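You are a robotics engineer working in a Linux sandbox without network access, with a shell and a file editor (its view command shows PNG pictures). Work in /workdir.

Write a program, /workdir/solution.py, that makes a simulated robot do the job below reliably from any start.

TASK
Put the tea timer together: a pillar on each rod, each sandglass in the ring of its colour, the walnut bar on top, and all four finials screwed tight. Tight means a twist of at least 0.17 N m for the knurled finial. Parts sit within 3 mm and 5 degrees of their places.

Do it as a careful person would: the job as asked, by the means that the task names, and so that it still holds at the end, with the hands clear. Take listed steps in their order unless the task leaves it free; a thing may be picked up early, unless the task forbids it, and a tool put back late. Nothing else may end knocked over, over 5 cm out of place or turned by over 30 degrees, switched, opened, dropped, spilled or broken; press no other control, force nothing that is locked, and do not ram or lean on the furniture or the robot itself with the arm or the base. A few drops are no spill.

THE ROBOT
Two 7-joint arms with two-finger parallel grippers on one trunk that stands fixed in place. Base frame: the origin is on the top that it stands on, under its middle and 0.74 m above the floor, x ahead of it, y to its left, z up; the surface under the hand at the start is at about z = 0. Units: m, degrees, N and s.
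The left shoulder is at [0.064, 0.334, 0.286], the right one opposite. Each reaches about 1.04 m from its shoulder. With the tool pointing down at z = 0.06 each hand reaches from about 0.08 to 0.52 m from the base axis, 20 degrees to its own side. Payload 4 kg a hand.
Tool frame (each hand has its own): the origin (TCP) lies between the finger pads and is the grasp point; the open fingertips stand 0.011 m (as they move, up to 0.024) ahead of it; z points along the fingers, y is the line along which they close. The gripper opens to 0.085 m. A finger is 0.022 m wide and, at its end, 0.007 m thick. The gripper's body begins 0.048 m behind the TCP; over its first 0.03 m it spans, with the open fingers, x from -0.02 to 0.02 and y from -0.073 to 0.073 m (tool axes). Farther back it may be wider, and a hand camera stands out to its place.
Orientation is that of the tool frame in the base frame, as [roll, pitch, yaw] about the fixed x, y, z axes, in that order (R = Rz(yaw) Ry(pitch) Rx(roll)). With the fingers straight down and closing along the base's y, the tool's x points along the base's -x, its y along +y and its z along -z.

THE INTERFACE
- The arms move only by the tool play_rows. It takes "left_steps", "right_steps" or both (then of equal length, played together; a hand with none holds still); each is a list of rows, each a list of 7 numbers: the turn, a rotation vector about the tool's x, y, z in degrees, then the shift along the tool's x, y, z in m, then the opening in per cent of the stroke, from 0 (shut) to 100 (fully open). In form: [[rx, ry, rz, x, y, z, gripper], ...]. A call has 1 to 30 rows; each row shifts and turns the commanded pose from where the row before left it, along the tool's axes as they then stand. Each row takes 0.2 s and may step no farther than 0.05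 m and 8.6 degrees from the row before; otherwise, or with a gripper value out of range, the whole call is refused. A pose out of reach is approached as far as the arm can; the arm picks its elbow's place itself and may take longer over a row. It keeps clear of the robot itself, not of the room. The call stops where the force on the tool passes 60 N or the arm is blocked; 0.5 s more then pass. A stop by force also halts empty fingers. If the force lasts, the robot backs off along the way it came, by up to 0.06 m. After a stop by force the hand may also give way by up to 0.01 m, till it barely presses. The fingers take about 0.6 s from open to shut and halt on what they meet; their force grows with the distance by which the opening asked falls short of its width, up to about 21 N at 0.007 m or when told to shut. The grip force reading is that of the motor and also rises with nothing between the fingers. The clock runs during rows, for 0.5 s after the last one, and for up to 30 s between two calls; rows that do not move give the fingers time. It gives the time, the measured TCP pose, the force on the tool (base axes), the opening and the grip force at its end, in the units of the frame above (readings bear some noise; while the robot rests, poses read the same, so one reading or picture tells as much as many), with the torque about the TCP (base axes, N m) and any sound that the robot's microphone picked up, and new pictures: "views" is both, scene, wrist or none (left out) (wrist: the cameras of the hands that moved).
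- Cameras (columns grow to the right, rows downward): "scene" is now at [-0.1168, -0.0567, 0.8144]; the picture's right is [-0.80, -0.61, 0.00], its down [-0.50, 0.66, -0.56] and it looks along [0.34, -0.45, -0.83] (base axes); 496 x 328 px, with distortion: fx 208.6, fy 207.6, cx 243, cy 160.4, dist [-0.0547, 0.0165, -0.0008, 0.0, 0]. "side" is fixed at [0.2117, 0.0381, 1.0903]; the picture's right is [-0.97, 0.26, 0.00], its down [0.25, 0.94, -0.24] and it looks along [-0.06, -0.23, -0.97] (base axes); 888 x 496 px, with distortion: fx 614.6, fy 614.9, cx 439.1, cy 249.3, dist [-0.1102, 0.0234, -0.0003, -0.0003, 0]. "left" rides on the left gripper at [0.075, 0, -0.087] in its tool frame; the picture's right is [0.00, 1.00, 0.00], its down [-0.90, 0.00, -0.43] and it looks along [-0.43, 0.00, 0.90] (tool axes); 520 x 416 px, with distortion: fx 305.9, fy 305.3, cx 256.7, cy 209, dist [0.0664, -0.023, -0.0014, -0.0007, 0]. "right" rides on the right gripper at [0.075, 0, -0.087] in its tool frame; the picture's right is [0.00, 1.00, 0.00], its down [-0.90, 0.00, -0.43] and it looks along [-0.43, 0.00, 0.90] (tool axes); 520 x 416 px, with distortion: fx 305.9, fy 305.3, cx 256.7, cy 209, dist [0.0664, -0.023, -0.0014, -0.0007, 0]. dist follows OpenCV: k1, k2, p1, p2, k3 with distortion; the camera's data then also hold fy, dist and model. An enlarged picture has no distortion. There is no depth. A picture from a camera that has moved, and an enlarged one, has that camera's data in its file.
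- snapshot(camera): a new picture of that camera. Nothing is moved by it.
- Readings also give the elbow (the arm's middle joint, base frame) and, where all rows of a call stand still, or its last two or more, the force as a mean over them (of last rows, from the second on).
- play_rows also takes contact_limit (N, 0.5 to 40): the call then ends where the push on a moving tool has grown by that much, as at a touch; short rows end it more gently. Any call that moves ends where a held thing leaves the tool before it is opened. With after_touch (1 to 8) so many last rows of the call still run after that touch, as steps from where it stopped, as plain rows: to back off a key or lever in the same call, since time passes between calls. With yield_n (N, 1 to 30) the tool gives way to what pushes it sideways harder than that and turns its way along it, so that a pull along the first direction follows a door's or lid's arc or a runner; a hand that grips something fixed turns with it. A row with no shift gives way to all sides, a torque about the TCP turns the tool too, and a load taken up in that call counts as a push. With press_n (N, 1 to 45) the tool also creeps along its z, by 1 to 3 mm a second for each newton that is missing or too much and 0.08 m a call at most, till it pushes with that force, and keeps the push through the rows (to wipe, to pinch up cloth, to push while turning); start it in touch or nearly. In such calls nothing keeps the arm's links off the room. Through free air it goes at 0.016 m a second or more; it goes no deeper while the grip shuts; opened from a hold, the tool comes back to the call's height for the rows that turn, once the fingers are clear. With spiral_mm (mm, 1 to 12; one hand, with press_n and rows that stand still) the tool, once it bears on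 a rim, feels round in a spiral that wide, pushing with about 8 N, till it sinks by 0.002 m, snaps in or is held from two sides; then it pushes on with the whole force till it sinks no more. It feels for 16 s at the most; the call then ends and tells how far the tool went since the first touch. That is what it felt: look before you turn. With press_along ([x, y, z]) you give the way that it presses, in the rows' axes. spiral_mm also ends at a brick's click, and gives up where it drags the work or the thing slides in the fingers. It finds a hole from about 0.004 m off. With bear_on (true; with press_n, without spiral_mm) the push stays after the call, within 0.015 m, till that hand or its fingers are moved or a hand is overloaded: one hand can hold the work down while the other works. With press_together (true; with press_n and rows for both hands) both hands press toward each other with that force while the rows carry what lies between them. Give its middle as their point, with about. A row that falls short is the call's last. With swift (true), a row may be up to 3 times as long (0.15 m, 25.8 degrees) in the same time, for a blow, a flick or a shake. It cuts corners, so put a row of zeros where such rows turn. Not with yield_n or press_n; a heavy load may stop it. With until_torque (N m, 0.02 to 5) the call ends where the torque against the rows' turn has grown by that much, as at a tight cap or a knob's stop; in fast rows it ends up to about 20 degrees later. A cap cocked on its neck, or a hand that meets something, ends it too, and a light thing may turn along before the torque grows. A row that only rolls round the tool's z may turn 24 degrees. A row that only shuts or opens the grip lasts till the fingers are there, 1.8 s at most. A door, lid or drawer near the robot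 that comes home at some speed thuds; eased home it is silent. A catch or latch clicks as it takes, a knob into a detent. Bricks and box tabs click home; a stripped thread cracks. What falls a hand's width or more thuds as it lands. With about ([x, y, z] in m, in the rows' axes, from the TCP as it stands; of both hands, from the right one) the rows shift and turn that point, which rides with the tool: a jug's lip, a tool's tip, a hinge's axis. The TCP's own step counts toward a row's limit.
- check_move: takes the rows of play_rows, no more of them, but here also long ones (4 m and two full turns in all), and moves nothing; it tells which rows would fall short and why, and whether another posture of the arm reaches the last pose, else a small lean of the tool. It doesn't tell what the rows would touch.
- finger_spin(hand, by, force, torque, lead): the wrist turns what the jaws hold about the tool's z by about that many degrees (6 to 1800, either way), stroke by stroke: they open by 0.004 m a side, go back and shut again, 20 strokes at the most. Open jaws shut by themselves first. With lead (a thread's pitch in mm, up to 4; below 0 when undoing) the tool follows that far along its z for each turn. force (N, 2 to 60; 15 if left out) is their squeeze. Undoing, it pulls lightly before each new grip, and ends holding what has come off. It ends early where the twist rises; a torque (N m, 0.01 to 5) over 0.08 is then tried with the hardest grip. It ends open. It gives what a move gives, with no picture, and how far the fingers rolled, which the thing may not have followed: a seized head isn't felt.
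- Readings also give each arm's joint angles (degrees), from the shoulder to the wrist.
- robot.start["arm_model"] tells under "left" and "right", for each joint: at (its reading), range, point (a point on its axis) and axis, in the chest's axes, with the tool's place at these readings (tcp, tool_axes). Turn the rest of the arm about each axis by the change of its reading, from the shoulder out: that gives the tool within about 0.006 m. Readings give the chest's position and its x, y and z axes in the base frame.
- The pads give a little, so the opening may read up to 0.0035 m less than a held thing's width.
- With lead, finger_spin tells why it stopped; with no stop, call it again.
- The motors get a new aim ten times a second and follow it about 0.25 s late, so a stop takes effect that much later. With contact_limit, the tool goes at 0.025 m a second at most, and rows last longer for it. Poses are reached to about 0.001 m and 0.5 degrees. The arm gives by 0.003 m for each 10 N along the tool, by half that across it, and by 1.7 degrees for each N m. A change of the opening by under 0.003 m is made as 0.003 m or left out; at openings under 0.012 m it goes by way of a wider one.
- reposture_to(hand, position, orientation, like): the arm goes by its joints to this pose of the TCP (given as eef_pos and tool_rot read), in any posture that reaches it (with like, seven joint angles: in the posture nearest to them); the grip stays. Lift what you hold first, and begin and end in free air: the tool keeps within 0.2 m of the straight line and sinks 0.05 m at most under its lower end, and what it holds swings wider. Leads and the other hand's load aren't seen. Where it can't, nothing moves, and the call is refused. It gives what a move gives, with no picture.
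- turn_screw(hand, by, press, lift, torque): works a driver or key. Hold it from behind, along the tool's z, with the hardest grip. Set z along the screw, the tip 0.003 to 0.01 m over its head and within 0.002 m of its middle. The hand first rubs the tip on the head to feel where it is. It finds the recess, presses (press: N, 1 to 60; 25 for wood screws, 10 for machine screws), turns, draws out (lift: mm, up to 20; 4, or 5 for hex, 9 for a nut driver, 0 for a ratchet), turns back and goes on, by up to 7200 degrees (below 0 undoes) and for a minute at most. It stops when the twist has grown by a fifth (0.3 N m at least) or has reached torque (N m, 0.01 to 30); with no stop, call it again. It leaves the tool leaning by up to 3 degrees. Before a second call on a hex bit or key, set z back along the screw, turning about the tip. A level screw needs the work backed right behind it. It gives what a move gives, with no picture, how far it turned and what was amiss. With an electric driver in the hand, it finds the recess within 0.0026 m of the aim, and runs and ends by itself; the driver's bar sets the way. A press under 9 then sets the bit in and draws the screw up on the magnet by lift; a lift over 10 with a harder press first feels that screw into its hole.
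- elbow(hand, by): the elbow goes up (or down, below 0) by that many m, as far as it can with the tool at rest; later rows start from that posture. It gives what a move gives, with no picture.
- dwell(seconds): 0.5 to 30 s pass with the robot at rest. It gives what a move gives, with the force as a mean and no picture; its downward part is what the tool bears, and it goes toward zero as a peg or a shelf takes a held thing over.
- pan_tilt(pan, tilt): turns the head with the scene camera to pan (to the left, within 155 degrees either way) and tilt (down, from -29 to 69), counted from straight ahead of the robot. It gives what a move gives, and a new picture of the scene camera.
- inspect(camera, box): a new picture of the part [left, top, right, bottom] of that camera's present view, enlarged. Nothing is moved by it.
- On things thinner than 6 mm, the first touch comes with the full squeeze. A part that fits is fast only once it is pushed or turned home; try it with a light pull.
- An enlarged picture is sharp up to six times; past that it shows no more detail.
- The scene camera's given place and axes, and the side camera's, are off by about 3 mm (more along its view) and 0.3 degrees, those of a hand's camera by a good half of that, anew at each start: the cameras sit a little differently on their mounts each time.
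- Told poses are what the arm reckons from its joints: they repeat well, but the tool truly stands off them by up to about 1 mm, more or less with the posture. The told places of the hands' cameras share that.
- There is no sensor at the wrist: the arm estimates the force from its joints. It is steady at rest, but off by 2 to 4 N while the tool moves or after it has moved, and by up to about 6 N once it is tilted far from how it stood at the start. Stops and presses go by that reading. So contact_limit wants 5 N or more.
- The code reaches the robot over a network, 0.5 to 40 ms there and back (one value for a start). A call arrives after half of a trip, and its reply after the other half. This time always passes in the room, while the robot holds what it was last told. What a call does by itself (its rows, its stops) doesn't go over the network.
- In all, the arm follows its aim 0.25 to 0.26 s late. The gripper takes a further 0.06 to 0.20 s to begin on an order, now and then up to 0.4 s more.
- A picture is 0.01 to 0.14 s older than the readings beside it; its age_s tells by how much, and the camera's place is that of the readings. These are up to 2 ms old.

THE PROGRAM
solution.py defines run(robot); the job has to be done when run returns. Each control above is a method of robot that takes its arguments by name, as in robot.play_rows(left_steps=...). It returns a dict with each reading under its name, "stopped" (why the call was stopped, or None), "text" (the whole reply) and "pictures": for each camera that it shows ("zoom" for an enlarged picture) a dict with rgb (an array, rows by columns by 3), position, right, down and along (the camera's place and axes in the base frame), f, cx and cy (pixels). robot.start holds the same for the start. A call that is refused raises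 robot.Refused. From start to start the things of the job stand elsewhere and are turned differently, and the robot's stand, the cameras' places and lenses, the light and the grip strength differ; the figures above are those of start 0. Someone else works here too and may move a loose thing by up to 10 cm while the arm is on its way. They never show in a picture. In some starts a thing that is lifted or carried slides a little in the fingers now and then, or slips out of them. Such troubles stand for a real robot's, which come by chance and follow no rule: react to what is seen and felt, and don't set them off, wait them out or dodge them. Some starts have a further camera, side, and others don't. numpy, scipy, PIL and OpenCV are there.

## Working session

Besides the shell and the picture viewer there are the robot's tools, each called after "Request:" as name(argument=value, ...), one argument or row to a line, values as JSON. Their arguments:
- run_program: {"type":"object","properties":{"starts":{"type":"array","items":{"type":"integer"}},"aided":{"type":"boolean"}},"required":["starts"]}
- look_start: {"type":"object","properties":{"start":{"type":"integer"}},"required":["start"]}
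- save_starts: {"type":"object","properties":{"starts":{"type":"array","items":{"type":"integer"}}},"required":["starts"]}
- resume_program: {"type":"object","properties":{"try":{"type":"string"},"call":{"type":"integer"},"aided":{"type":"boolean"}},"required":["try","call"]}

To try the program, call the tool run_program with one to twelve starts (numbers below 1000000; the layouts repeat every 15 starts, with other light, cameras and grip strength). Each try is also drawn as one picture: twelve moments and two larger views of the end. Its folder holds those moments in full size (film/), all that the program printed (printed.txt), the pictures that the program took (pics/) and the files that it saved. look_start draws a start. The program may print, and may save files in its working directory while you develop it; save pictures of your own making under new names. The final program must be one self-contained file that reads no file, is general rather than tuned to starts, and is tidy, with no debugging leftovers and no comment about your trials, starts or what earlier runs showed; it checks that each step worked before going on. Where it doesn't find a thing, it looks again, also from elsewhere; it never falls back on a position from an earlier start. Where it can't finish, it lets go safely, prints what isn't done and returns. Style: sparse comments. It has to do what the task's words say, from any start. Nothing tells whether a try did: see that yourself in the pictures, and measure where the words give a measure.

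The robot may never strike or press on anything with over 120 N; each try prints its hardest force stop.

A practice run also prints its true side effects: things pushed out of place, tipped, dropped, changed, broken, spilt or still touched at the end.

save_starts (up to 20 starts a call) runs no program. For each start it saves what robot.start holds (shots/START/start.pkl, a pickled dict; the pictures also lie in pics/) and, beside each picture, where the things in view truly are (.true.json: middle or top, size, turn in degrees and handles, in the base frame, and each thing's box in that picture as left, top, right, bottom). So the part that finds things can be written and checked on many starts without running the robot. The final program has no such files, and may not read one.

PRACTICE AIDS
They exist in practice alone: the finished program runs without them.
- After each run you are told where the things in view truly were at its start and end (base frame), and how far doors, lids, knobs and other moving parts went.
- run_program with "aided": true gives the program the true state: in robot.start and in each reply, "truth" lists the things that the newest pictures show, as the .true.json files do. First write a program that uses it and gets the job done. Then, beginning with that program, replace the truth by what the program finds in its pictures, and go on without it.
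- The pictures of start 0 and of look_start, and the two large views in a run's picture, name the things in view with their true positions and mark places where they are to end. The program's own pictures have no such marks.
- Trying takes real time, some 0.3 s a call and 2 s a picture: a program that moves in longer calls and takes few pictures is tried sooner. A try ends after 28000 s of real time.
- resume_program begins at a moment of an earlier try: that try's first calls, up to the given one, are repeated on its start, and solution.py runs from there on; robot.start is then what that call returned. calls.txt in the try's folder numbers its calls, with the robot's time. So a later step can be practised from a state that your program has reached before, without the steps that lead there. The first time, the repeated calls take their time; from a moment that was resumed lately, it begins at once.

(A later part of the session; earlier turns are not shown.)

```bash
cd /workdir && wc -l src/*.py && cat src/a_base.py src/b_arm.py
```

```text
  138 src/a_base.py
  145 src/b_arm.py
  289 src/c_plan.py
  230 src/d_drive.py
  418 src/e_sight.py
  374 src/f_eyes.py
  365 src/g_job.py
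 1959 total
"""Assembles the tea timer: pillars, sandglasses, top bar and finials, by sight and touch."""
from contextlib import suppress
from dataclasses import dataclass, replace
from functools import cache
from itertools import combinations, islice

import cv2
import numpy as np
from scipy import ndimage
from scipy.optimize import linear_sum_assignment
from scipy.spatial import KDTree
from scipy.spatial.transform import Rotation

UP = np.array([0.0, 0.0, 1.0])

# The parts' measures in m. A part's frame lies in the middle of its foot, with z along its axis.
SLAB = (0.230, 0.080, 0.024)
RODS = (-0.090, -0.030, 0.030, 0.090)
ROD_TIP = 0.134
RINGS = {"green": -0.060, "yellow": 0.0, "red": 0.060}
RING_RADIUS, RING_BORE, SEAT_DEPTH = 0.0204, 0.0153, 0.006
HOLDER = (0.240, 0.060, 0.032)
SOCKETS, SOCKET_FLOOR = (-0.087, -0.029, 0.029, 0.087), 0.012
BAR, BAR_HOLE, BAR_REST = (0.222, 0.044, 0.013), 0.00375, 0.014
WIDTH = {"pillar": 0.016, "glass": 0.028, "bar": BAR[1], "finial": 0.0254}
HEIGHT = {"pillar": 0.086, "glass": 0.095, "bar": BAR[2], "finial": 0.026}
CAP, BEVEL, DRUM, BORE = 0.014, 0.001, 0.012, 0.0036
BAR_SEAT = SLAB[2] + HEIGHT["pillar"]
FINIAL_SEAT = BAR_SEAT + BAR[2]
THREAD_START, PITCH = 0.1285, 0.001

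STROKE = 0.085
TORQUES = (0.22, 0.18, 0.12)
CARRY_LEVEL, SEATED, UPRIGHT = 0.158, 0.0015, 0.97


class Trouble(Exception):
    """A step did not work out."""


def unit(v):
    return v / np.maximum(np.linalg.norm(v, axis=-1, keepdims=True), 1e-12)


def wrap(angle, period=2 * np.pi):
    return (angle + period / 2) % period - period / 2


def ramp(value, low, high):
    return np.clip((value - low) / (high - low), 0, 1)


def turn(axis, angle):
    """Rotation matrices about x, y or z (0, 1, 2) for any array of angles."""
    angle = np.asarray(angle, float)
    i, j = (axis + 1) % 3, (axis + 2) % 3
    rot = np.zeros(angle.shape + (3, 3))
    rot[..., axis, axis] = 1
    rot[..., i, i] = rot[..., j, j] = np.cos(angle)
    rot[..., j, i] = np.sin(angle)
    rot[..., i, j] = -np.sin(angle)
    return rot


def spokes(count):
    """Level directions all around, and the directions across them."""
    angles = np.linspace(0, 2 * np.pi, count, endpoint=False)
    return turn(2, angles)[:, :, 0], turn(2, angles)[:, :, 1]


def frame(origin=(0, 0, 0), rot=np.eye(3)):
    origin = np.asarray(origin, float)
    pose = np.zeros(np.broadcast_shapes(origin.shape[:-1], rot.shape[:-2]) + (4, 4))
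    pose[..., :3, :3], pose[..., :3, 3], pose[..., 3, 3] = rot, origin, 1
    return pose


def inverse(pose):
    rot = np.swapaxes(pose[..., :3, :3], -1, -2)
    return frame(-(rot @ pose[..., :3, 3:])[..., 0], rot)


def apply(pose, points):
    return np.asarray(points, float) @ np.swapaxes(pose[..., :3, :3], -1, -2) + (
        pose[..., None, :3, 3] if np.ndim(points) > 1 else pose[..., :3, 3])


def shifted(pose, by):
    return frame(pose[..., :3, 3] + by, pose[..., :3, :3])


def nudge(step):
    """The pose change for a shift and a rotation vector."""
    return frame(step[:3], Rotation.from_rotvec(step[3:6]).as_matrix())


def strayed(pose, other, by):
    return np.linalg.norm(pose[:3, 3] - other[:3, 3]) > by or np.abs(pose - other)[:3, :3].max() > 15 * by


def heading(pose):
    return np.arctan2(pose[1, 0], pose[0, 0])


def tool_axes(yaw, lean=0.0):
    """Fingers down, the camera's side toward yaw, and the wrist leaning that way by lean."""
    return turn(2, yaw) @ turn(1, lean) @ turn(0, np.pi)


def fingertips(gap):
    """How far the fingertips stand ahead of the TCP."""
    return -0.0327 + 0.0571 * np.sqrt(1 - (gap / 0.1142 - 0.085) ** 2)


@dataclass(eq=False)
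class Thing:
    kind: str
    pose: np.ndarray
    colour: str = ""
    score: float = 0.0
    seen: float = 0.0
    support: "Thing | None" = None

    @property
    def at(self):
        return self.pose[:3, 3]

    @property
    def middle(self):
        return self.at + self.pose[:3, 2] * HEIGHT.get(self.kind, 0) / 2

    @property
    def upright(self):
        return self.pose[2, 2] > UPRIGHT

    @property
    def name(self):
        return {"glass": self.colour + " sandglass", "bar": "walnut bar"}.get(self.kind, self.kind)


# ---------------------------------------------------------------- bodies and kinematics

def box(pose, size, foot=0.0):
    return inverse(pose @ frame((0, 0, foot + size[2] / 2))), np.array(size) / 2


def cylinder(pose, radius, height, foot=0.0):
    return inverse(pose @ frame((0, 0, foot + height / 2))), np.array([radius, height / 2])


def solids_of(thing):
    pose = thing.pose
    if thing.kind == "base":
        return [box(pose, SLAB)] + [cylinder(pose @ frame((x, 0, 0)), 0.003, ROD_TIP) for x in RODS]
    if thing.kind == "holder":
        return [box(pose, HOLDER)]
    if thing.kind == "rest":
        return [box(pose @ frame((x, 0, 0)), (0.016, 0.08, BAR_REST)) for x in (-0.077, 0.077)] + [
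            box(pose, (0.17, 0.016, BAR_REST))]
    if thing.kind == "bar":
        return [box(pose, BAR)]
    radius, height = WIDTH[thing.kind] / 2, HEIGHT[thing.kind]
    if thing.kind == "glass":
        return [cylinder(pose, radius, CAP, foot) for foot in (0, height - CAP)] + [cylinder(pose, 0.012, height)]
    if thing.kind == "finial":
        return [cylinder(pose, radius, DRUM), cylinder(pose, 0.0074, height - 0.002)]
    return [cylinder(pose, radius, height)]


def solid_distance(solid, points):
    into, half = solid
    local = points @ into[:3, :3].T + into[:3, 3]
    if len(half) == 2:
        local = np.stack([np.hypot(local[..., 0], local[..., 1]), local[..., 2]], -1)
    out = np.abs(local) - half
    return np.linalg.norm(np.maximum(out, 0), axis=-1) + np.minimum(out.max(-1), 0)


def balls_along(start, end, radius, count):
    points = np.linspace(start, end, count, axis=-2)
    return np.concatenate([points, np.full(points.shape[:-1] + (1,), radius)], -1)


def moved_balls(pose, balls):
    points = apply(pose, balls[:, :3])
    return np.concatenate([points, np.broadcast_to(balls[:, 3:], points.shape[:-1] + (1,))], -1)


def ball_distance(balls, others):
    """The least gap between each set of balls and one other set."""
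    a, b = balls[..., :3], others[:, :3]
    square = (a * a).sum(-1)[..., None] - 2 * a @ b.T + (b * b).sum(-1)
    return (np.sqrt(np.maximum(square, 0)) - others[:, 3] - balls[..., 3:]).min((-1, -2))


def hand_balls(gap):
    """The gripper, its camera and the wrist as balls (x, y, z, radius) in the tool frame."""
    tip, balls = fingertips(gap), []
    for side in (-1, 1):
        balls += [(x, side * (gap / 2 + 0.004), tip - z, 0.0045)
                  for x in (-0.007, 0.007) for z in (0.004, 0.012, 0.021)]
        balls += [(0, side * (gap / 2 + 0.012), tip - z, 0.013) for z in (0.034, 0.050)]
        balls += [(0, side * (0.042 + gap * 0.13), -0.066, 0.021), (0, side * 0.02, -0.068, 0.020),
                  (0, side * 0.025, -0.105, 0.038)]
    balls += [(0.078, 0, -0.097, 0.027), (0.05, 0, -0.125, 0.02), (0.045, 0, -0.172, 0.04),
              (0, 0, -0.15, 0.044), (0, 0, -0.205, 0.042), (0, 0, -0.26, 0.042)]
    return np.array(balls)


def load_balls(kind):
    radius, height = WIDTH[kind] / 2, HEIGHT[kind]
    if kind == "bar":
        return np.concatenate([balls_along((-0.104, y, 0.0065), (0.104, y, 0.0065), 0.008, 13)
                               for y in (-0.015, 0.015)])
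    return balls_along((0, 0, radius), (0, 0, height - radius), radius, 1 if kind == "finial" else 6)


TRUNK_SOLIDS = [cylinder(frame(), 0.052, 0.05), box(frame((-0.022, 0, 0)), (0.184, 0.058, 0.07), 0.035)]
MAST = np.concatenate([balls_along((0, 0, 0.10), (-0.15, 0, 0.73), 0.024, 24),
                       [(-0.16, 0, 0.82, 0.11)]])


class Arm:
    """Kinematics with the elbow upright over the line from the shoulder to the wrist."""

    def __init__(self, name, start):
        self.name = name
        model = start["arm_model"][name]
        points, axes = np.array(model["point"]), unit(np.array(model["axis"]))
        zero, stretched, directions = frame(), [], []
        for point, axis, angle in zip(points, axes, np.radians(model["at"])):
            stretched.append(apply(zero, point))
            directions.append(zero[:3, :3] @ axis)
            rot = Rotation.from_rotvec(-angle * axis).as_matrix()
            zero = zero @ frame(point - rot @ point, rot)
        heights = [stretched[i][2] for i in (1, 3, 5)] + [apply(zero, model["tcp"])[2]]
        self.upper, self.fore, self.hand = np.diff(heights)
        self.shoulder = np.array(start["chest position"]) + [*stretched[0][:2], heights[0]]
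        self.signs = np.sign([d[1 if i % 2 else 2] for i, d in enumerate(directions)])
        self.limits = np.sort(np.radians(model["range"]) * self.signs[:, None], axis=1)
        self.column = balls_along(self.shoulder * [1, 1, 0], self.shoulder, 0.051, 13)
        self.raised = balls_along(self.shoulder, self.shoulder + self.upper * UP, 0.054, 8)

    def joints(self, reading):
        return np.radians(reading[self.name + "_joint angles"]) * self.signs

    def solve(self, poses):
        """Joint angles for tool poses, and how far they stay from their limits."""
        wrist = poses[..., :3, 3] - self.hand * poses[..., :3, 2] - self.shoulder
        out = np.hypot(wrist[..., 0], wrist[..., 1])
        bend = (out ** 2 + wrist[..., 2] ** 2 - self.upper ** 2 - self.fore ** 2) / (2 * self.upper * self.fore)
        q = np.zeros(poses.shape[:-2] + (7,))
        q[..., 0] = np.arctan2(wrist[..., 1], wrist[..., 0])
        q[..., 3] = np.arccos(np.clip(bend, -1, 1))
        q[..., 1] = np.arctan2(out, wrist[..., 2]) - np.arctan2(
            self.fore * np.sin(q[..., 3]), self.upper + self.fore * np.cos(q[..., 3]))
        rest = turn(1, -q[..., 1] - q[..., 3]) @ turn(2, -q[..., 0]) @ poses[..., :3, :3] @ turn(2, np.pi)
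        q[..., 4] = wrap(np.arctan2(rest[..., 1, 2], rest[..., 0, 2]), np.pi)
        rest = turn(2, -q[..., 4]) @ rest
        q[..., 5] = np.arctan2(rest[..., 0, 2], rest[..., 2, 2])
        q[..., 6] = np.arctan2(rest[..., 1, 0], rest[..., 1, 1])
        return q, self.slack(q)

    def slack(self, q):
        room = np.minimum(q - self.limits[:, 0], self.limits[:, 1] - q)
        room[..., 6] -= np.radians(15)
        return np.minimum(room.min(-1), (q[..., 3] - np.radians(16)) / 2)

    def forward(self, q):
        """The elbow's and wrist's places and the tool's pose."""
        rot = turn(2, q[..., 0]) @ turn(1, q[..., 1])
        elbow = self.shoulder + self.upper * rot[..., 2]
        rot = rot @ turn(2, q[..., 2]) @ turn(1, q[..., 3])
        wrist = elbow + self.fore * rot[..., 2]
        rot = rot @ turn(2, q[..., 4]) @ turn(1, q[..., 5]) @ turn(2, q[..., 6] + np.pi)
        return elbow, wrist, frame(wrist + self.hand * rot[..., 2], rot)

    def body(self, q, hand):
        """Balls of the upper arm, the forearm and the hand."""
        elbow, wrist, tool = self.forward(q)
        shoulder = np.broadcast_to(self.shoulder, elbow.shape)
        return (balls_along(shoulder, elbow, 0.054, 10), balls_along(elbow, wrist, 0.05, 8),
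                moved_balls(tool, hand))
```

```bash
cd /workdir && cat src/c_plan.py
```

```text
# ---------------------------------------------------------------- planning

YAWS = np.radians(np.arange(0, 360, 7.5))
LEANS = np.radians(sorted(range(-180, 180, 10), key=abs))
PAD_DEPTH = {"pillar": 0.013, "glass": 0.007, "bar": 0.001, "finial": 0.020}
ARM_GAP = 0.026


def open_gap(kind):
    return WIDTH[kind] + (0.018 if kind == "bar" else 0.012)


def shortfall(value, wanted):
    """A cost that grows as a margin shrinks, and is endless where there is none."""
    return np.where(value > 0, np.maximum(1 - value / wanted, 0) ** 2, np.inf)


def lowest(balls):
    return (balls[..., 2] - balls[..., 3]).min(-1)


def extent(balls, directions):
    return (balls[..., :2] @ directions + balls[..., 3:]).max(-2)


def sweep(postures):
    """The postures passed on joint moves through the given ones."""
    return np.concatenate([np.linspace(a, b, 2 + int(np.abs(b - a)[:6].max() / 0.04 + abs(b[6] - a[6]) / 0.2))
                           for a, b in zip(postures, postures[1:])])


@dataclass
class Stop:
    """Tool poses from the free air above the things down to a grasp or a set-down."""
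    poses: np.ndarray
    cost: float


@dataclass
class Transfer:
    arm: Arm
    grasp: np.ndarray
    pick: Stop
    cost: float


class Space:
    """What the arms must keep clear of: the robot, the things and whatever lies beyond them."""

    def __init__(self, arms, start):
        self.arms = arms
        self.things, self.refused = [], []
        self.clutter = KDTree(np.zeros((0, 3)))
        self.posts = np.concatenate([MAST] + [arm.column for arm in arms])
        self.robot = np.concatenate([self.posts + [0, 0, 0, 0.02]] + [
            part for arm in arms for part in arm.body(arm.joints(start), hand_balls(STROKE))])
        self.known = self.robot
        self.random = np.random.default_rng(0)
        self.fence([], np.zeros((0, 3)))

    def fence(self, things, edges):
        """Keeps the arms near the robot and the things, and within those table edges where a wall may stand."""
        self.known = np.concatenate([self.known] + [[(*thing.middle, 0.13)] for thing in things])
        around = spokes(32)[0][:, :2].T
        walls = edges[extent(self.posts, edges[:, :2].T) < edges[:, 2] - 0.05].T
        self.normals = np.c_[around, walls[:2]]
        self.bounds = np.r_[extent(self.known, around) + 0.02, np.maximum(walls[2], extent(self.robot, walls[:2]) + 0.005)]

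    def other(self, arm):
        return self.arms[1 - self.arms.index(arm)]

    def solids(self, without=()):
        return [solid for thing in self.things if thing not in without for solid in solids_of(thing)]

    @staticmethod
    def thing_gap(balls, solids):
        gap = np.ones(balls.shape[:-2])
        low, high = balls[..., :3].reshape(-1, 3).min(0), balls[..., :3].reshape(-1, 3).max(0)
        for solid in solids:
            middle = -solid[0][:3, 3] @ solid[0][:3, :3]
            if np.linalg.norm(middle - np.clip(middle, low, high)) < np.linalg.norm(solid[1]) + 0.07:
                gap = np.minimum(gap, (solid_distance(solid, balls[..., :3]) - balls[..., 3]).min(-1))
        return gap

    def clutter_gap(self, balls):
        return (self.clutter.query(balls[..., :3], distance_upper_bound=0.15)[0] - balls[..., 3] - 0.012).min(-1, initial=1)

    def fixture_gap(self, balls):
        return np.minimum(ball_distance(balls, self.posts), self.thing_gap(balls, TRUNK_SOLIDS))

    def robot_gap(self, arm, q, hand):
        """The room left toward the bounds and toward the gaps that the robot keeps to itself."""
        upper, fore, hand = arm.body(q, hand)
        whole = np.concatenate([upper[..., 2:, :], fore, hand], -2)
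        own = np.linalg.norm(hand[..., :, None, :3] - upper[..., None, 1:7, :3], axis=-1)
        return np.min([ball_distance(whole, MAST) - 0.008,
                       ball_distance(whole, self.other(arm).column) - 0.021,
                       ball_distance(hand, arm.column) - 0.013,
                       self.thing_gap(hand, TRUNK_SOLIDS),
                       (own - hand[..., 3:] - upper[..., None, 1:7, 3]).min((-1, -2)) - 0.005,
                       (self.bounds - extent(whole, self.normals)).min(-1)], 0)

    def pose_cost(self, arm, poses, gap, solids):
        """The cost of each row of tool poses."""
        q, slack = arm.solve(poses)
        cost = 3 * shortfall(slack.min(-1) - np.radians(1), np.radians(7))
        cost[np.abs(np.diff(q, axis=-2)).max((-1, -2), initial=0) > np.radians(50)] = np.inf
        for other, pose in self.refused:
            cost[(other is arm) & (np.abs(poses - pose).max((-1, -2)) < 0.03).any(-1)] = np.inf
        live = np.isfinite(cost)
        if not live.any():
            return cost
        q, hand = q[live], hand_balls(gap)
        balls = moved_balls(poses[live], hand)
        room = np.minimum(self.thing_gap(balls, solids + TRUNK_SOLIDS), lowest(balls[..., hand[:, 3] > 0.015, :]))
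        extra = 6 * shortfall(room.min(-1) - 0.001, 0.014)
        room = self.robot_gap(arm, q, hand).min(-1)
        extra += 8 * shortfall(room + 0.008, 0.034) + 15 * ramp(room, 0.002, -0.008)
        extra += 12 * shortfall(np.maximum(self.clutter_gap(balls).min(-1) + 0.01, 1e-3), 0.035)
        extra += 2 * shortfall(np.abs(q[..., 5]).min(-1) + 1e-3, np.radians(25))
        extra += 3 * ramp(ball_distance(np.concatenate(arm.body(q, hand), -2), self.other(arm).raised).min(-1), 0.05, -0.03)
        cost[live] += extra + 0.3 * ramp(q[..., 1], 0.4, 1.4).max(-1) + 0.15 * (q[..., 6] ** 2).max(-1) / np.pi
        return cost

    def stops(self, arm, kind, tools, grasp, solids, straight):
        """The ways down to tool poses: upright over the last stretch, else along the tool's axis."""
        tools, load = tools[tools[:, 2, 2] < -0.48], moved_balls(grasp, load_balls(kind))
        if not len(tools):
            return []
        hand = np.concatenate([hand_balls(open_gap(kind)), load])
        rise = np.maximum(CARRY_LEVEL - lowest(moved_balls(tools, hand)), 0.02)[:, None] * [1, 0.7, 0.4, 0.22, 0]
        back = tools[:, None, :3, 2] / np.minimum(tools[:, None, 2:3, 2], -0.6) * [1, 1, 0]
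        ways, costs = [], []
        for slant in (0.0, 0.6):
            poses = shifted(tools[:, None], rise[..., None] * UP + slant * np.maximum(rise - straight, 0)[..., None] * back)
            cost = self.pose_cost(arm, poses, open_gap(kind), solids) + slant
            gaps = self.fixture_gap(moved_balls(poses, load))
            cost += 3 * shortfall(gaps.min(-1) + np.maximum(0.003 - gaps[:, -1], 0), 0.01)
            if slant:
                gaps = self.thing_gap(moved_balls(poses, load), solids)
                cost += 3 * shortfall(np.where(rise > straight, gaps, 1).min(-1) - 0.006, 0.02)
            ways.append(poses)
            costs.append(cost)
        best = np.argmin(costs, 0)
        return sorted((Stop(ways[k][i], costs[k][i]) for i, k in enumerate(best) if np.isfinite(costs[k][i])),
                      key=lambda stop: stop.cost)

    @staticmethod
    def spins(kind, pose):
        """The poses of a thing that look the same as this one and can be gripped level."""
        if kind == "bar":
            return pose @ frame(rot=turn(2, np.array([0, np.pi])))
        if pose[2, 2] > UPRIGHT:
            return frame(apply(pose, HEIGHT[kind] * UP) - HEIGHT[kind] * UP, turn(2, YAWS))
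        across = unit(np.cross(UP, pose[:3, 2]))
        level = frame(pose[:3, 3], np.stack([np.cross(across, pose[:3, 2]), across, pose[:3, 2]], 1))
        ends = [level] + [level @ frame((0, 0, HEIGHT[kind]), turn(1, np.pi))] * (kind == "pillar")
        return np.array([end @ frame(rot=turn(2, angle)) for end in ends for angle in (0, np.pi)])

    @staticmethod
    def grasp(kind, spin, lean, along):
        """The thing's pose in the tool frame for one way of gripping it."""
        axes, tip = tool_axes(0, lean), fingertips(WIDTH[kind])
        pads = np.array([along, 0, HEIGHT[kind] - PAD_DEPTH[kind]])
        tool = spin @ frame(pads - axes[:, 2] * (tip - 0.019), axes)
        corners = apply(tool, [(x, 0, tip) for x in (-0.011, 0.011)])
        floor = max(lowest(moved_balls(spin, load_balls(kind))) - 0.008 * (kind == "bar"), 0)
        lift = floor + 0.0018 - corners[:, 2].min()
        if lift > 0:
            share = 0.5 + 0.5 * min(abs(tool[2, 0]) / 0.85, 1)
            low = corners[np.argsort(corners[:, 2])].T @ [share, 1 - share]
            tool = shifted(tool, (apply(spin, pads) - low) * [1, 1, 0] + lift * UP)
        return inverse(tool) @ spin

    def picks(self, arm, thing, lean, along):
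        """Pairs of a grasp and the best way to take the thing with it."""
        spins, solids = self.spins(thing.kind, thing.pose), self.solids([thing])
        straight = 0.04 if thing.kind == "pillar" else 0.02
        for group in [spins] if thing.upright else spins[:, None]:
            grasp = self.grasp(thing.kind, group[0], lean, along)
            for stop in self.stops(arm, thing.kind, group @ inverse(grasp), grasp, solids, straight)[:1]:
                yield grasp, stop

    def places(self, arm, thing, grasp, goal):
        """The ways to set a held thing down at the goal."""
        tools = self.spins(thing.kind, goal) @ inverse(grasp)
        return self.stops(arm, thing.kind, tools, grasp, self.solids([thing]), 1.0)

    def transfers(self, thing, goals, limit=np.inf):
        """For each goal, the cheapest way to bring the thing there in one grip, or None."""
        best, bars = [None] * len(goals), np.full(len(goals), limit)
        for lean in LEANS:
            for along in (0.0, -0.02, 0.02) if thing.kind == "bar" else (0.0,):
                price = 0.3 * (lean != 0) + 25 * abs(along) + (lean / np.radians(25 if thing.upright else 60)) ** 2
                for arm in self.arms:
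                    for grasp, pick in self.picks(arm, thing, lean, along) if price < bars.max(initial=0) else []:
                        for i in np.flatnonzero(price + pick.cost < bars):
                            for place in self.places(arm, thing, grasp, goals[i])[:1]:
                                cost = price + pick.cost + place.cost
                                if cost < bars[i]:
                                    best[i], bars[i] = Transfer(arm, grasp, pick, cost), cost
        return best

    @staticmethod
    def rolls(arm, points, angles):
        """Upright tool poses at the points, with the wrist's last joint at each of the angles."""
        out = points - arm.shoulder
        return frame(points[..., None, :], tool_axes(np.arctan2(out[..., 1], out[..., 0])[..., None] - angles))

    def wrenches(self, arm, finial):
        """The way down to a finial on its rod, and the angle through which the hand can turn it at a time."""
        grasp, step = self.grasp("finial", frame(), 0.0, 0.0), np.radians(10)
        tools = self.rolls(arm, finial.at + inverse(grasp)[:3, 3], np.arange(-12, 13) * step)
        solids = self.solids([finial] + [thing for thing in self.things if thing.kind == "bar"])
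        costs = self.pose_cost(arm, shifted(tools[:, None], [0.05 * UP, -0.005 * UP]), open_gap("finial"), solids)
        spans = [(costs[i:i + n + 1].max() + 30 / n, i, n) for n in range(5, 17) for i in range(len(costs) - n)]
        cost, first, count = min(spans)
        return Stop(shifted(tools[first], [0.05 * UP, 0 * UP]), cost), count * step

    def lookouts(self, arm, point, mount):
        """Tool poses, the best first, from which the hand's camera has the point before it."""
        leans, reaches = np.radians([0, -17, 20, -35, 35, -55]), np.array([0.3, 0.37, 0.46])
        yaw, lean, reach = [values.ravel() for values in np.meshgrid(YAWS[::4], leans, reaches)]
        axes = tool_axes(yaw, lean)
        ahead = apply(mount, reach[:, None] * unit(np.array([0, -0.15, 1])))
        poses = frame(point - (axes @ ahead[..., None])[..., 0], axes)
        sights = balls_along((poses @ mount)[:, :3, 3], np.broadcast_to(point, (len(poses), 3)), 0.01, 12)
        costs = self.pose_cost(arm, poses[:, None], STROKE, self.solids()) + 4 * reach + lean ** 2
        costs += 3 * (self.fixture_gap(sights[:, :-1]) < 0)
        costs[lowest(moved_balls(poses, hand_balls(STROKE))) < CARRY_LEVEL] = np.inf
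        return [Stop(poses[i:i + 1], costs[i]) for i in np.argsort(costs) if np.isfinite(costs[i])]

    def margins(self, arm, q, hand, solids, others):
        """For each posture, the room toward the robot, the things, the other arm and the ground."""
        body = arm.body(q, hand)
        return np.stack([self.robot_gap(arm, q, hand),
                         np.minimum(self.thing_gap(body[2], solids), self.clutter_gap(body[2])) - 0.005,
                         ball_distance(np.concatenate(body, -2)[..., 1:, :], others) - ARM_GAP,
                         lowest(body[2]) - CARRY_LEVEL + 0.025], -1)

    def route(self, arm, start, end, hand, solids, others):
        """Postures that lead from start to end with room to spare, or None."""
        ends = np.array([start, end])
        at_ends = self.margins(arm, ends, hand, solids, others) - 0.002
        if at_ends[1, 2] < -0.007:
            return None

        def clear(q, wanted):
            away = np.abs(q[:, None] - ends)[..., :6].max(-1)
            needed = np.minimum((at_ends + 0.08 * away[..., None]).min(1), wanted)
            return (self.margins(arm, q, hand, solids, others) >= needed).all(-1)

        def linked(a, b, wanted):
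            q = sweep([a, b])
            return clear(q[::4], wanted).all() and clear(q, wanted).all()

        spread = np.array([0.3, 0.3, 0, 0.35, 0.12, 0.3, 0.9]) * np.linspace(0.15, 1.8, 700)[:, None]
        for wanted in (0.012, 0.002):
            if linked(start, end, wanted):
                return [start, end]
            vias = start + self.random.uniform(size=(700, 1)) * (end - start) + self.random.normal(size=(700, 7)) * spread
            vias = vias[(arm.slack(vias) > 0.02) & (arm.forward(vias)[2][:, 2, 2] < -0.45)]
            trees = [[[start]], [[end]]]
            for via in vias[clear(vias, wanted)][:110]:
                branches = []
                for tree in trees:
                    nearest = sorted(tree[1:], key=lambda branch: np.abs(branch[-1] - via).sum())[:2]
                    branch = next((b for b in tree[:1] + nearest if linked(b[-1], via, wanted)), None)
                    if branch:
                        branches.append(branch)
                        tree.append(branch + [via])
                if len(branches) == 2:
                    return branches[0] + [via] + branches[1][::-1]
        return None

    def parkings(self, arm, now, hand, avoid, spare):
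        """Postures that leave room for the balls to avoid, and if possible for the spare ones; the best first."""
        shapes = np.radians([(12, 92, 76), (0, 100, 80), (-15, 105, 90), (28, 70, 82), (-28, 110, 98)])
        q = np.array([(yaw, a, 0, b, 0, c, roll) for yaw in np.radians(np.arange(-130, 131, 10))
                      for a, b, c in shapes for roll in (np.clip(now[6], -2.3, 2.3), 0.0)])
        room = self.robot_gap(arm, q, hand)
        q, room = q[room > 0.003], room[room > 0.003]
        bodies = np.concatenate(arm.body(q, hand), -2)[:, 2:]
        cost = 2 * shortfall(room, 0.04) + 0.3 * np.abs(q - now).max(-1)
        cost += 8 * shortfall(np.array([ball_distance(body, avoid) for body in bodies]) - ARM_GAP, 0.06)
        cost += 4 * ramp(np.array([ball_distance(body, spare) for body in bodies]), 0.07, -0.07)
        return [q[i] for i in np.argsort(cost)[:5] if np.isfinite(cost[i])]
```

```bash
cd /workdir && cat src/d_drive.py
```

```text
# ---------------------------------------------------------------- driving the robot

class Blocked(Trouble):
    """The arm cannot take the planned way."""


class Driver:
    """Moves the arms and keeps track of what they were told and what they hold."""

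    def __init__(self, robot, space):
        self.robot, self.space, self.reading = robot, space, robot.start
        self.aim = {arm: self.tool(arm) for arm in space.arms}
        self.opening = {arm: 100.0 for arm in space.arms}
        self.held, self.squeeze, self.mishap = {}, {}, None

    def call(self, control, **arguments):
        try:
            reply = getattr(self.robot, control)(**arguments)
        except self.robot.Refused as refusal:
            raise Blocked(f"{control} was refused: {refusal}") from None
        if "left_eef_pos" in reply:
            self.reading = reply
        return reply

    def tool(self, arm):
        rot = Rotation.from_euler("xyz", self.reading[arm.name + "_tool_rot"], degrees=True)
        return frame(self.reading[arm.name + "_eef_pos"], rot.as_matrix())

    def gap(self, arm):
        return self.reading[arm.name + "_finger_gap"]

    def hand(self, arm):
        balls = hand_balls(self.gap(arm))
        if arm in self.held:
            thing, grasp = self.held[arm]
            balls = np.concatenate([balls, moved_balls(grasp, load_balls(thing.kind))])
        return balls

    def balls(self, arm):
        return np.concatenate(arm.body(arm.joints(self.reading), self.hand(arm)))

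    def check_hold(self, arm):
        if arm in self.held:
            thing, grasp = self.held[arm]
            thing.pose = self.tool(arm) @ grasp
            if self.gap(arm) < 0.008 or "left the tool" in (self.reading["stopped"] or ""):
                del self.held[arm]
                self.lose(thing)
                raise Trouble(f"the {thing.name} slipped out of the fingers")

    def lose(self, thing):
        self.space.things.remove(thing)
        self.mishap = thing.middle * [1, 1, 0]

    def steps(self, arm, poses, pace):
        """Rows that lead through the poses, and the pose that each of them ends at."""
        rows, ends, at = [], [], self.aim[arm]
        for pose in poses:
            spin = Rotation.from_matrix(at[:3, :3].T @ pose[:3, :3]).as_rotvec()
            way = pose[:3, 3] - at[:3, 3]
            count = int(max(np.linalg.norm(way) / pace, np.linalg.norm(spin) / 0.1)) + 1
            for _ in range(count):
                step = np.r_[at[:3, :3].T @ way, spin] / count
                rows.append([*np.degrees(step[3:]).tolist(), *step[:3].tolist(), self.opening[arm]])
                at = at @ nudge(step)
                ends.append(at)
        return rows, ends

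    def can_follow(self, arm, poses):
        rows = self.steps(arm, poses, 0.045)[0][:30]
        return "short" not in self.call("check_move", **{arm.name + "_steps": rows})["text"]

    def follow(self, arm, poses, pace=0.025, touch=None):
        """Moves in straight lines through the poses; tells whether it got to the last unhindered."""
        rows, ends = self.steps(arm, poses, pace)
        options = {"contact_limit": touch} if touch else {}
        for first in range(0, len(rows), 30):
            reply = self.call("play_rows", **{arm.name + "_steps": rows[first:first + 30]}, **options)
            trail = np.array([self.aim[arm]] + ends[first:first + 30])
            self.aim[arm] = trail[-1]
            if reply["stopped"]:
                on_trail = "measured one" not in reply["stopped"]
                self.aim[arm] = nearest_on(trail, self.tool(arm)) if on_trail else self.tool(arm)
            self.check_hold(arm)
            if reply["stopped"]:
                return False
        return True

    def glide(self, arm, poses):
        """Moves gently through what should be free air."""
        if not self.follow(arm, poses, 0.01, touch=12):
            self.space.refused.append((arm, poses[0]))
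            raise Trouble(f"the {arm.name} hand met something on its way")

    def miss(self, arm, pose):
        return pose[:3, 3] - self.tool(arm)[:3, 3]

    def settle(self, arm, pose, within=0.0004):
        """Trims the aim until the tool stands at the pose; returns the trim."""
        for _ in range(3):
            miss = self.miss(arm, pose)
            if np.hypot(*miss[:2]) < within:
                break
            self.follow(arm, [shifted(self.aim[arm], 0.7 * np.clip(miss, -0.003, 0.003))])
        return self.aim[arm][:3, 3] - pose[:3, 3]

    def grip(self, arm, gap):
        self.opening[arm] = float(np.clip(100 * gap / STROKE, 0, 100))
        self.call("play_rows", **{arm.name + "_steps": [[0, 0, 0, 0, 0, 0, self.opening[arm]]]})

    def check_width(self, arm, kind):
        if abs(self.gap(arm) + 0.001 - WIDTH[kind]) > 0.004:
            raise Trouble(f"the fingers did not close on the {kind}")
        self.squeeze[arm] = self.reading[arm.name + "_gripper_force"]

    def release(self, arm, gap):
        self.held.pop(arm, None)
        self.grip(arm, gap)

    def feel_in(self, arm):
        """Feels round for the hole under the held thing."""
        self.call("play_rows", **{arm.name + "_steps": [[0] * 7] * 3}, press_n=8, spiral_mm=3,
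                  press_along=(-self.aim[arm][2, :3]).tolist())
        self.aim[arm] = self.tool(arm)
        self.check_hold(arm)

    def roll(self, arm, angle):
        """Rolls the hand about its own axis."""
        count = int(abs(angle) / 0.4) + 1
        row = [0, 0, np.degrees(angle) / count, 0, 0, 0, self.opening[arm]]
        if self.call("play_rows", **{arm.name + "_steps": [row] * count})["stopped"]:
            self.aim[arm] = self.tool(arm)
            raise Trouble(f"the {arm.name} hand could not turn")
        self.aim[arm] = self.aim[arm] @ frame(rot=turn(2, angle))

    def roll_back(self, arm, pose):
        """Rolls the open, upright hand anticlockwise to the pose."""
        self.roll(arm, 0.5 - (heading(pose) - heading(self.aim[arm]) + 0.5) % (2 * np.pi))
        self.follow(arm, [pose])

    def wind(self, arm, pose, angle, dip=0.0):
        """One quick clockwise stroke on a finial, with the fingers lower than the pose by dip."""
        self.roll_back(arm, pose)
        if dip:
            self.follow(arm, [shifted(pose, -dip * UP)])
        self.grip(arm, 0)
        self.check_width(arm, "finial")
        self.roll(arm, angle)
        self.grip(arm, open_gap("finial"))
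        if dip:
            self.follow(arm, [shifted(self.aim[arm], dip * UP)])

    def twist(self, arm, pose, angle, torque):
        """One clockwise stroke that feels the twist; tells whether it rose to the torque."""
        self.roll_back(arm, pose)
        reply = self.call("finger_spin", hand=arm.name, by=np.degrees(angle), torque=torque)
        self.aim[arm], self.opening[arm] = self.tool(arm), 100 * self.gap(arm) / STROKE
        return "torque" in (reply["stopped"] or "")

    def rise(self, arm):
        """Takes the hand and its load straight up out of the things."""
        balls = moved_balls(self.aim[arm], self.hand(arm))
        up = CARRY_LEVEL - lowest(balls)
        if up > 0.01:
            self.follow(arm, [shifted(self.aim[arm], up * UP)], touch=15)

    def repose(self, arm, q, pose=None):
        pose = arm.forward(q)[2] if pose is None else pose
        angles = Rotation.from_matrix(pose[:3, :3]).as_euler("xyz", degrees=True)
        reply = self.call("reposture_to", hand=arm.name, position=pose[:3, 3].tolist(),
                          orientation=angles.tolist(), like=np.degrees(q * arm.signs).tolist())
        self.aim[arm] = self.tool(arm) if reply["stopped"] else pose
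        self.check_hold(arm)
        if reply["stopped"]:
            self.space.refused.append((arm, pose))
            raise Trouble(reply["stopped"])

    def way_to(self, arm, q):
        space = self.space
        solids = space.solids([self.held[arm][0]] if arm in self.held else [])
        return space.route(arm, arm.joints(self.reading), q, self.hand(arm), solids, self.balls(space.other(arm)))

    def go(self, arm, path, pose=None):
        """Goes through the postures in legs short enough for the tool to keep near a straight line."""
        postures = [q for a, b in zip(path, path[1:]) for q in np.linspace(a, b, 2 + int(np.abs(b - a)[:6].max()))[1:]]
        for q in postures[:-1]:
            self.repose(arm, q)
        self.repose(arm, postures[-1], pose)

    def park(self, arm, avoid, spare):
        avoid = np.concatenate([avoid, self.balls(self.space.other(arm))])
        for q in self.space.parkings(arm, arm.joints(self.reading), self.hand(arm), avoid, spare):
            path = self.way_to(arm, q)
            if path:
                self.go(arm, path)
                return True
        return False

    def bulk(self, arm, postures):
        return np.concatenate(arm.body(np.array(postures), self.hand(arm)), -2).reshape(-1, 4)

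    def make_room(self, arm, poses, anyway=False):
        """Has the other arm make way if it stands near the way through these poses."""
        other, stations = self.space.other(arm), arm.solve(poses)[0]
        avoid, spare = self.bulk(arm, stations), self.bulk(arm, sweep([arm.joints(self.reading), *stations])[::3])
        if anyway or ball_distance(self.balls(other)[2:], spare) < ARM_GAP + 0.025:
            if not self.park(other, avoid, spare):
                self.park(arm, other.column, other.column + [0.15, 0, 0.1, 0.3])
                self.park(other, avoid, spare)

    def travel(self, arm, poses):
        """Goes through the free air to the first pose, with room for the rest."""
        q = arm.solve(poses[0])[0]
        for anyway in (False, True):
            self.make_room(arm, poses, anyway)
            path = self.way_to(arm, q)
            if path:
                return self.go(arm, path, poses[0])
        raise Blocked(f"the {arm.name} arm has no clear way")


def nearest_on(trail, pose):
    """The pose on a trail of poses that lies nearest to the given one."""
    starts, ways = trail[:-1, :3, 3], np.diff(trail[:, :3, 3], axis=0)
    shares = np.clip(((pose[:3, 3] - starts) * ways).sum(1) / np.maximum((ways ** 2).sum(1), 1e-12), 0, 1)
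    points = starts + shares[:, None] * ways
    k = np.linalg.norm(points - pose[:3, 3], axis=1).argmin()
    return frame(points[k], trail[k + int(shares[k] > 0.5), :3, :3])
```

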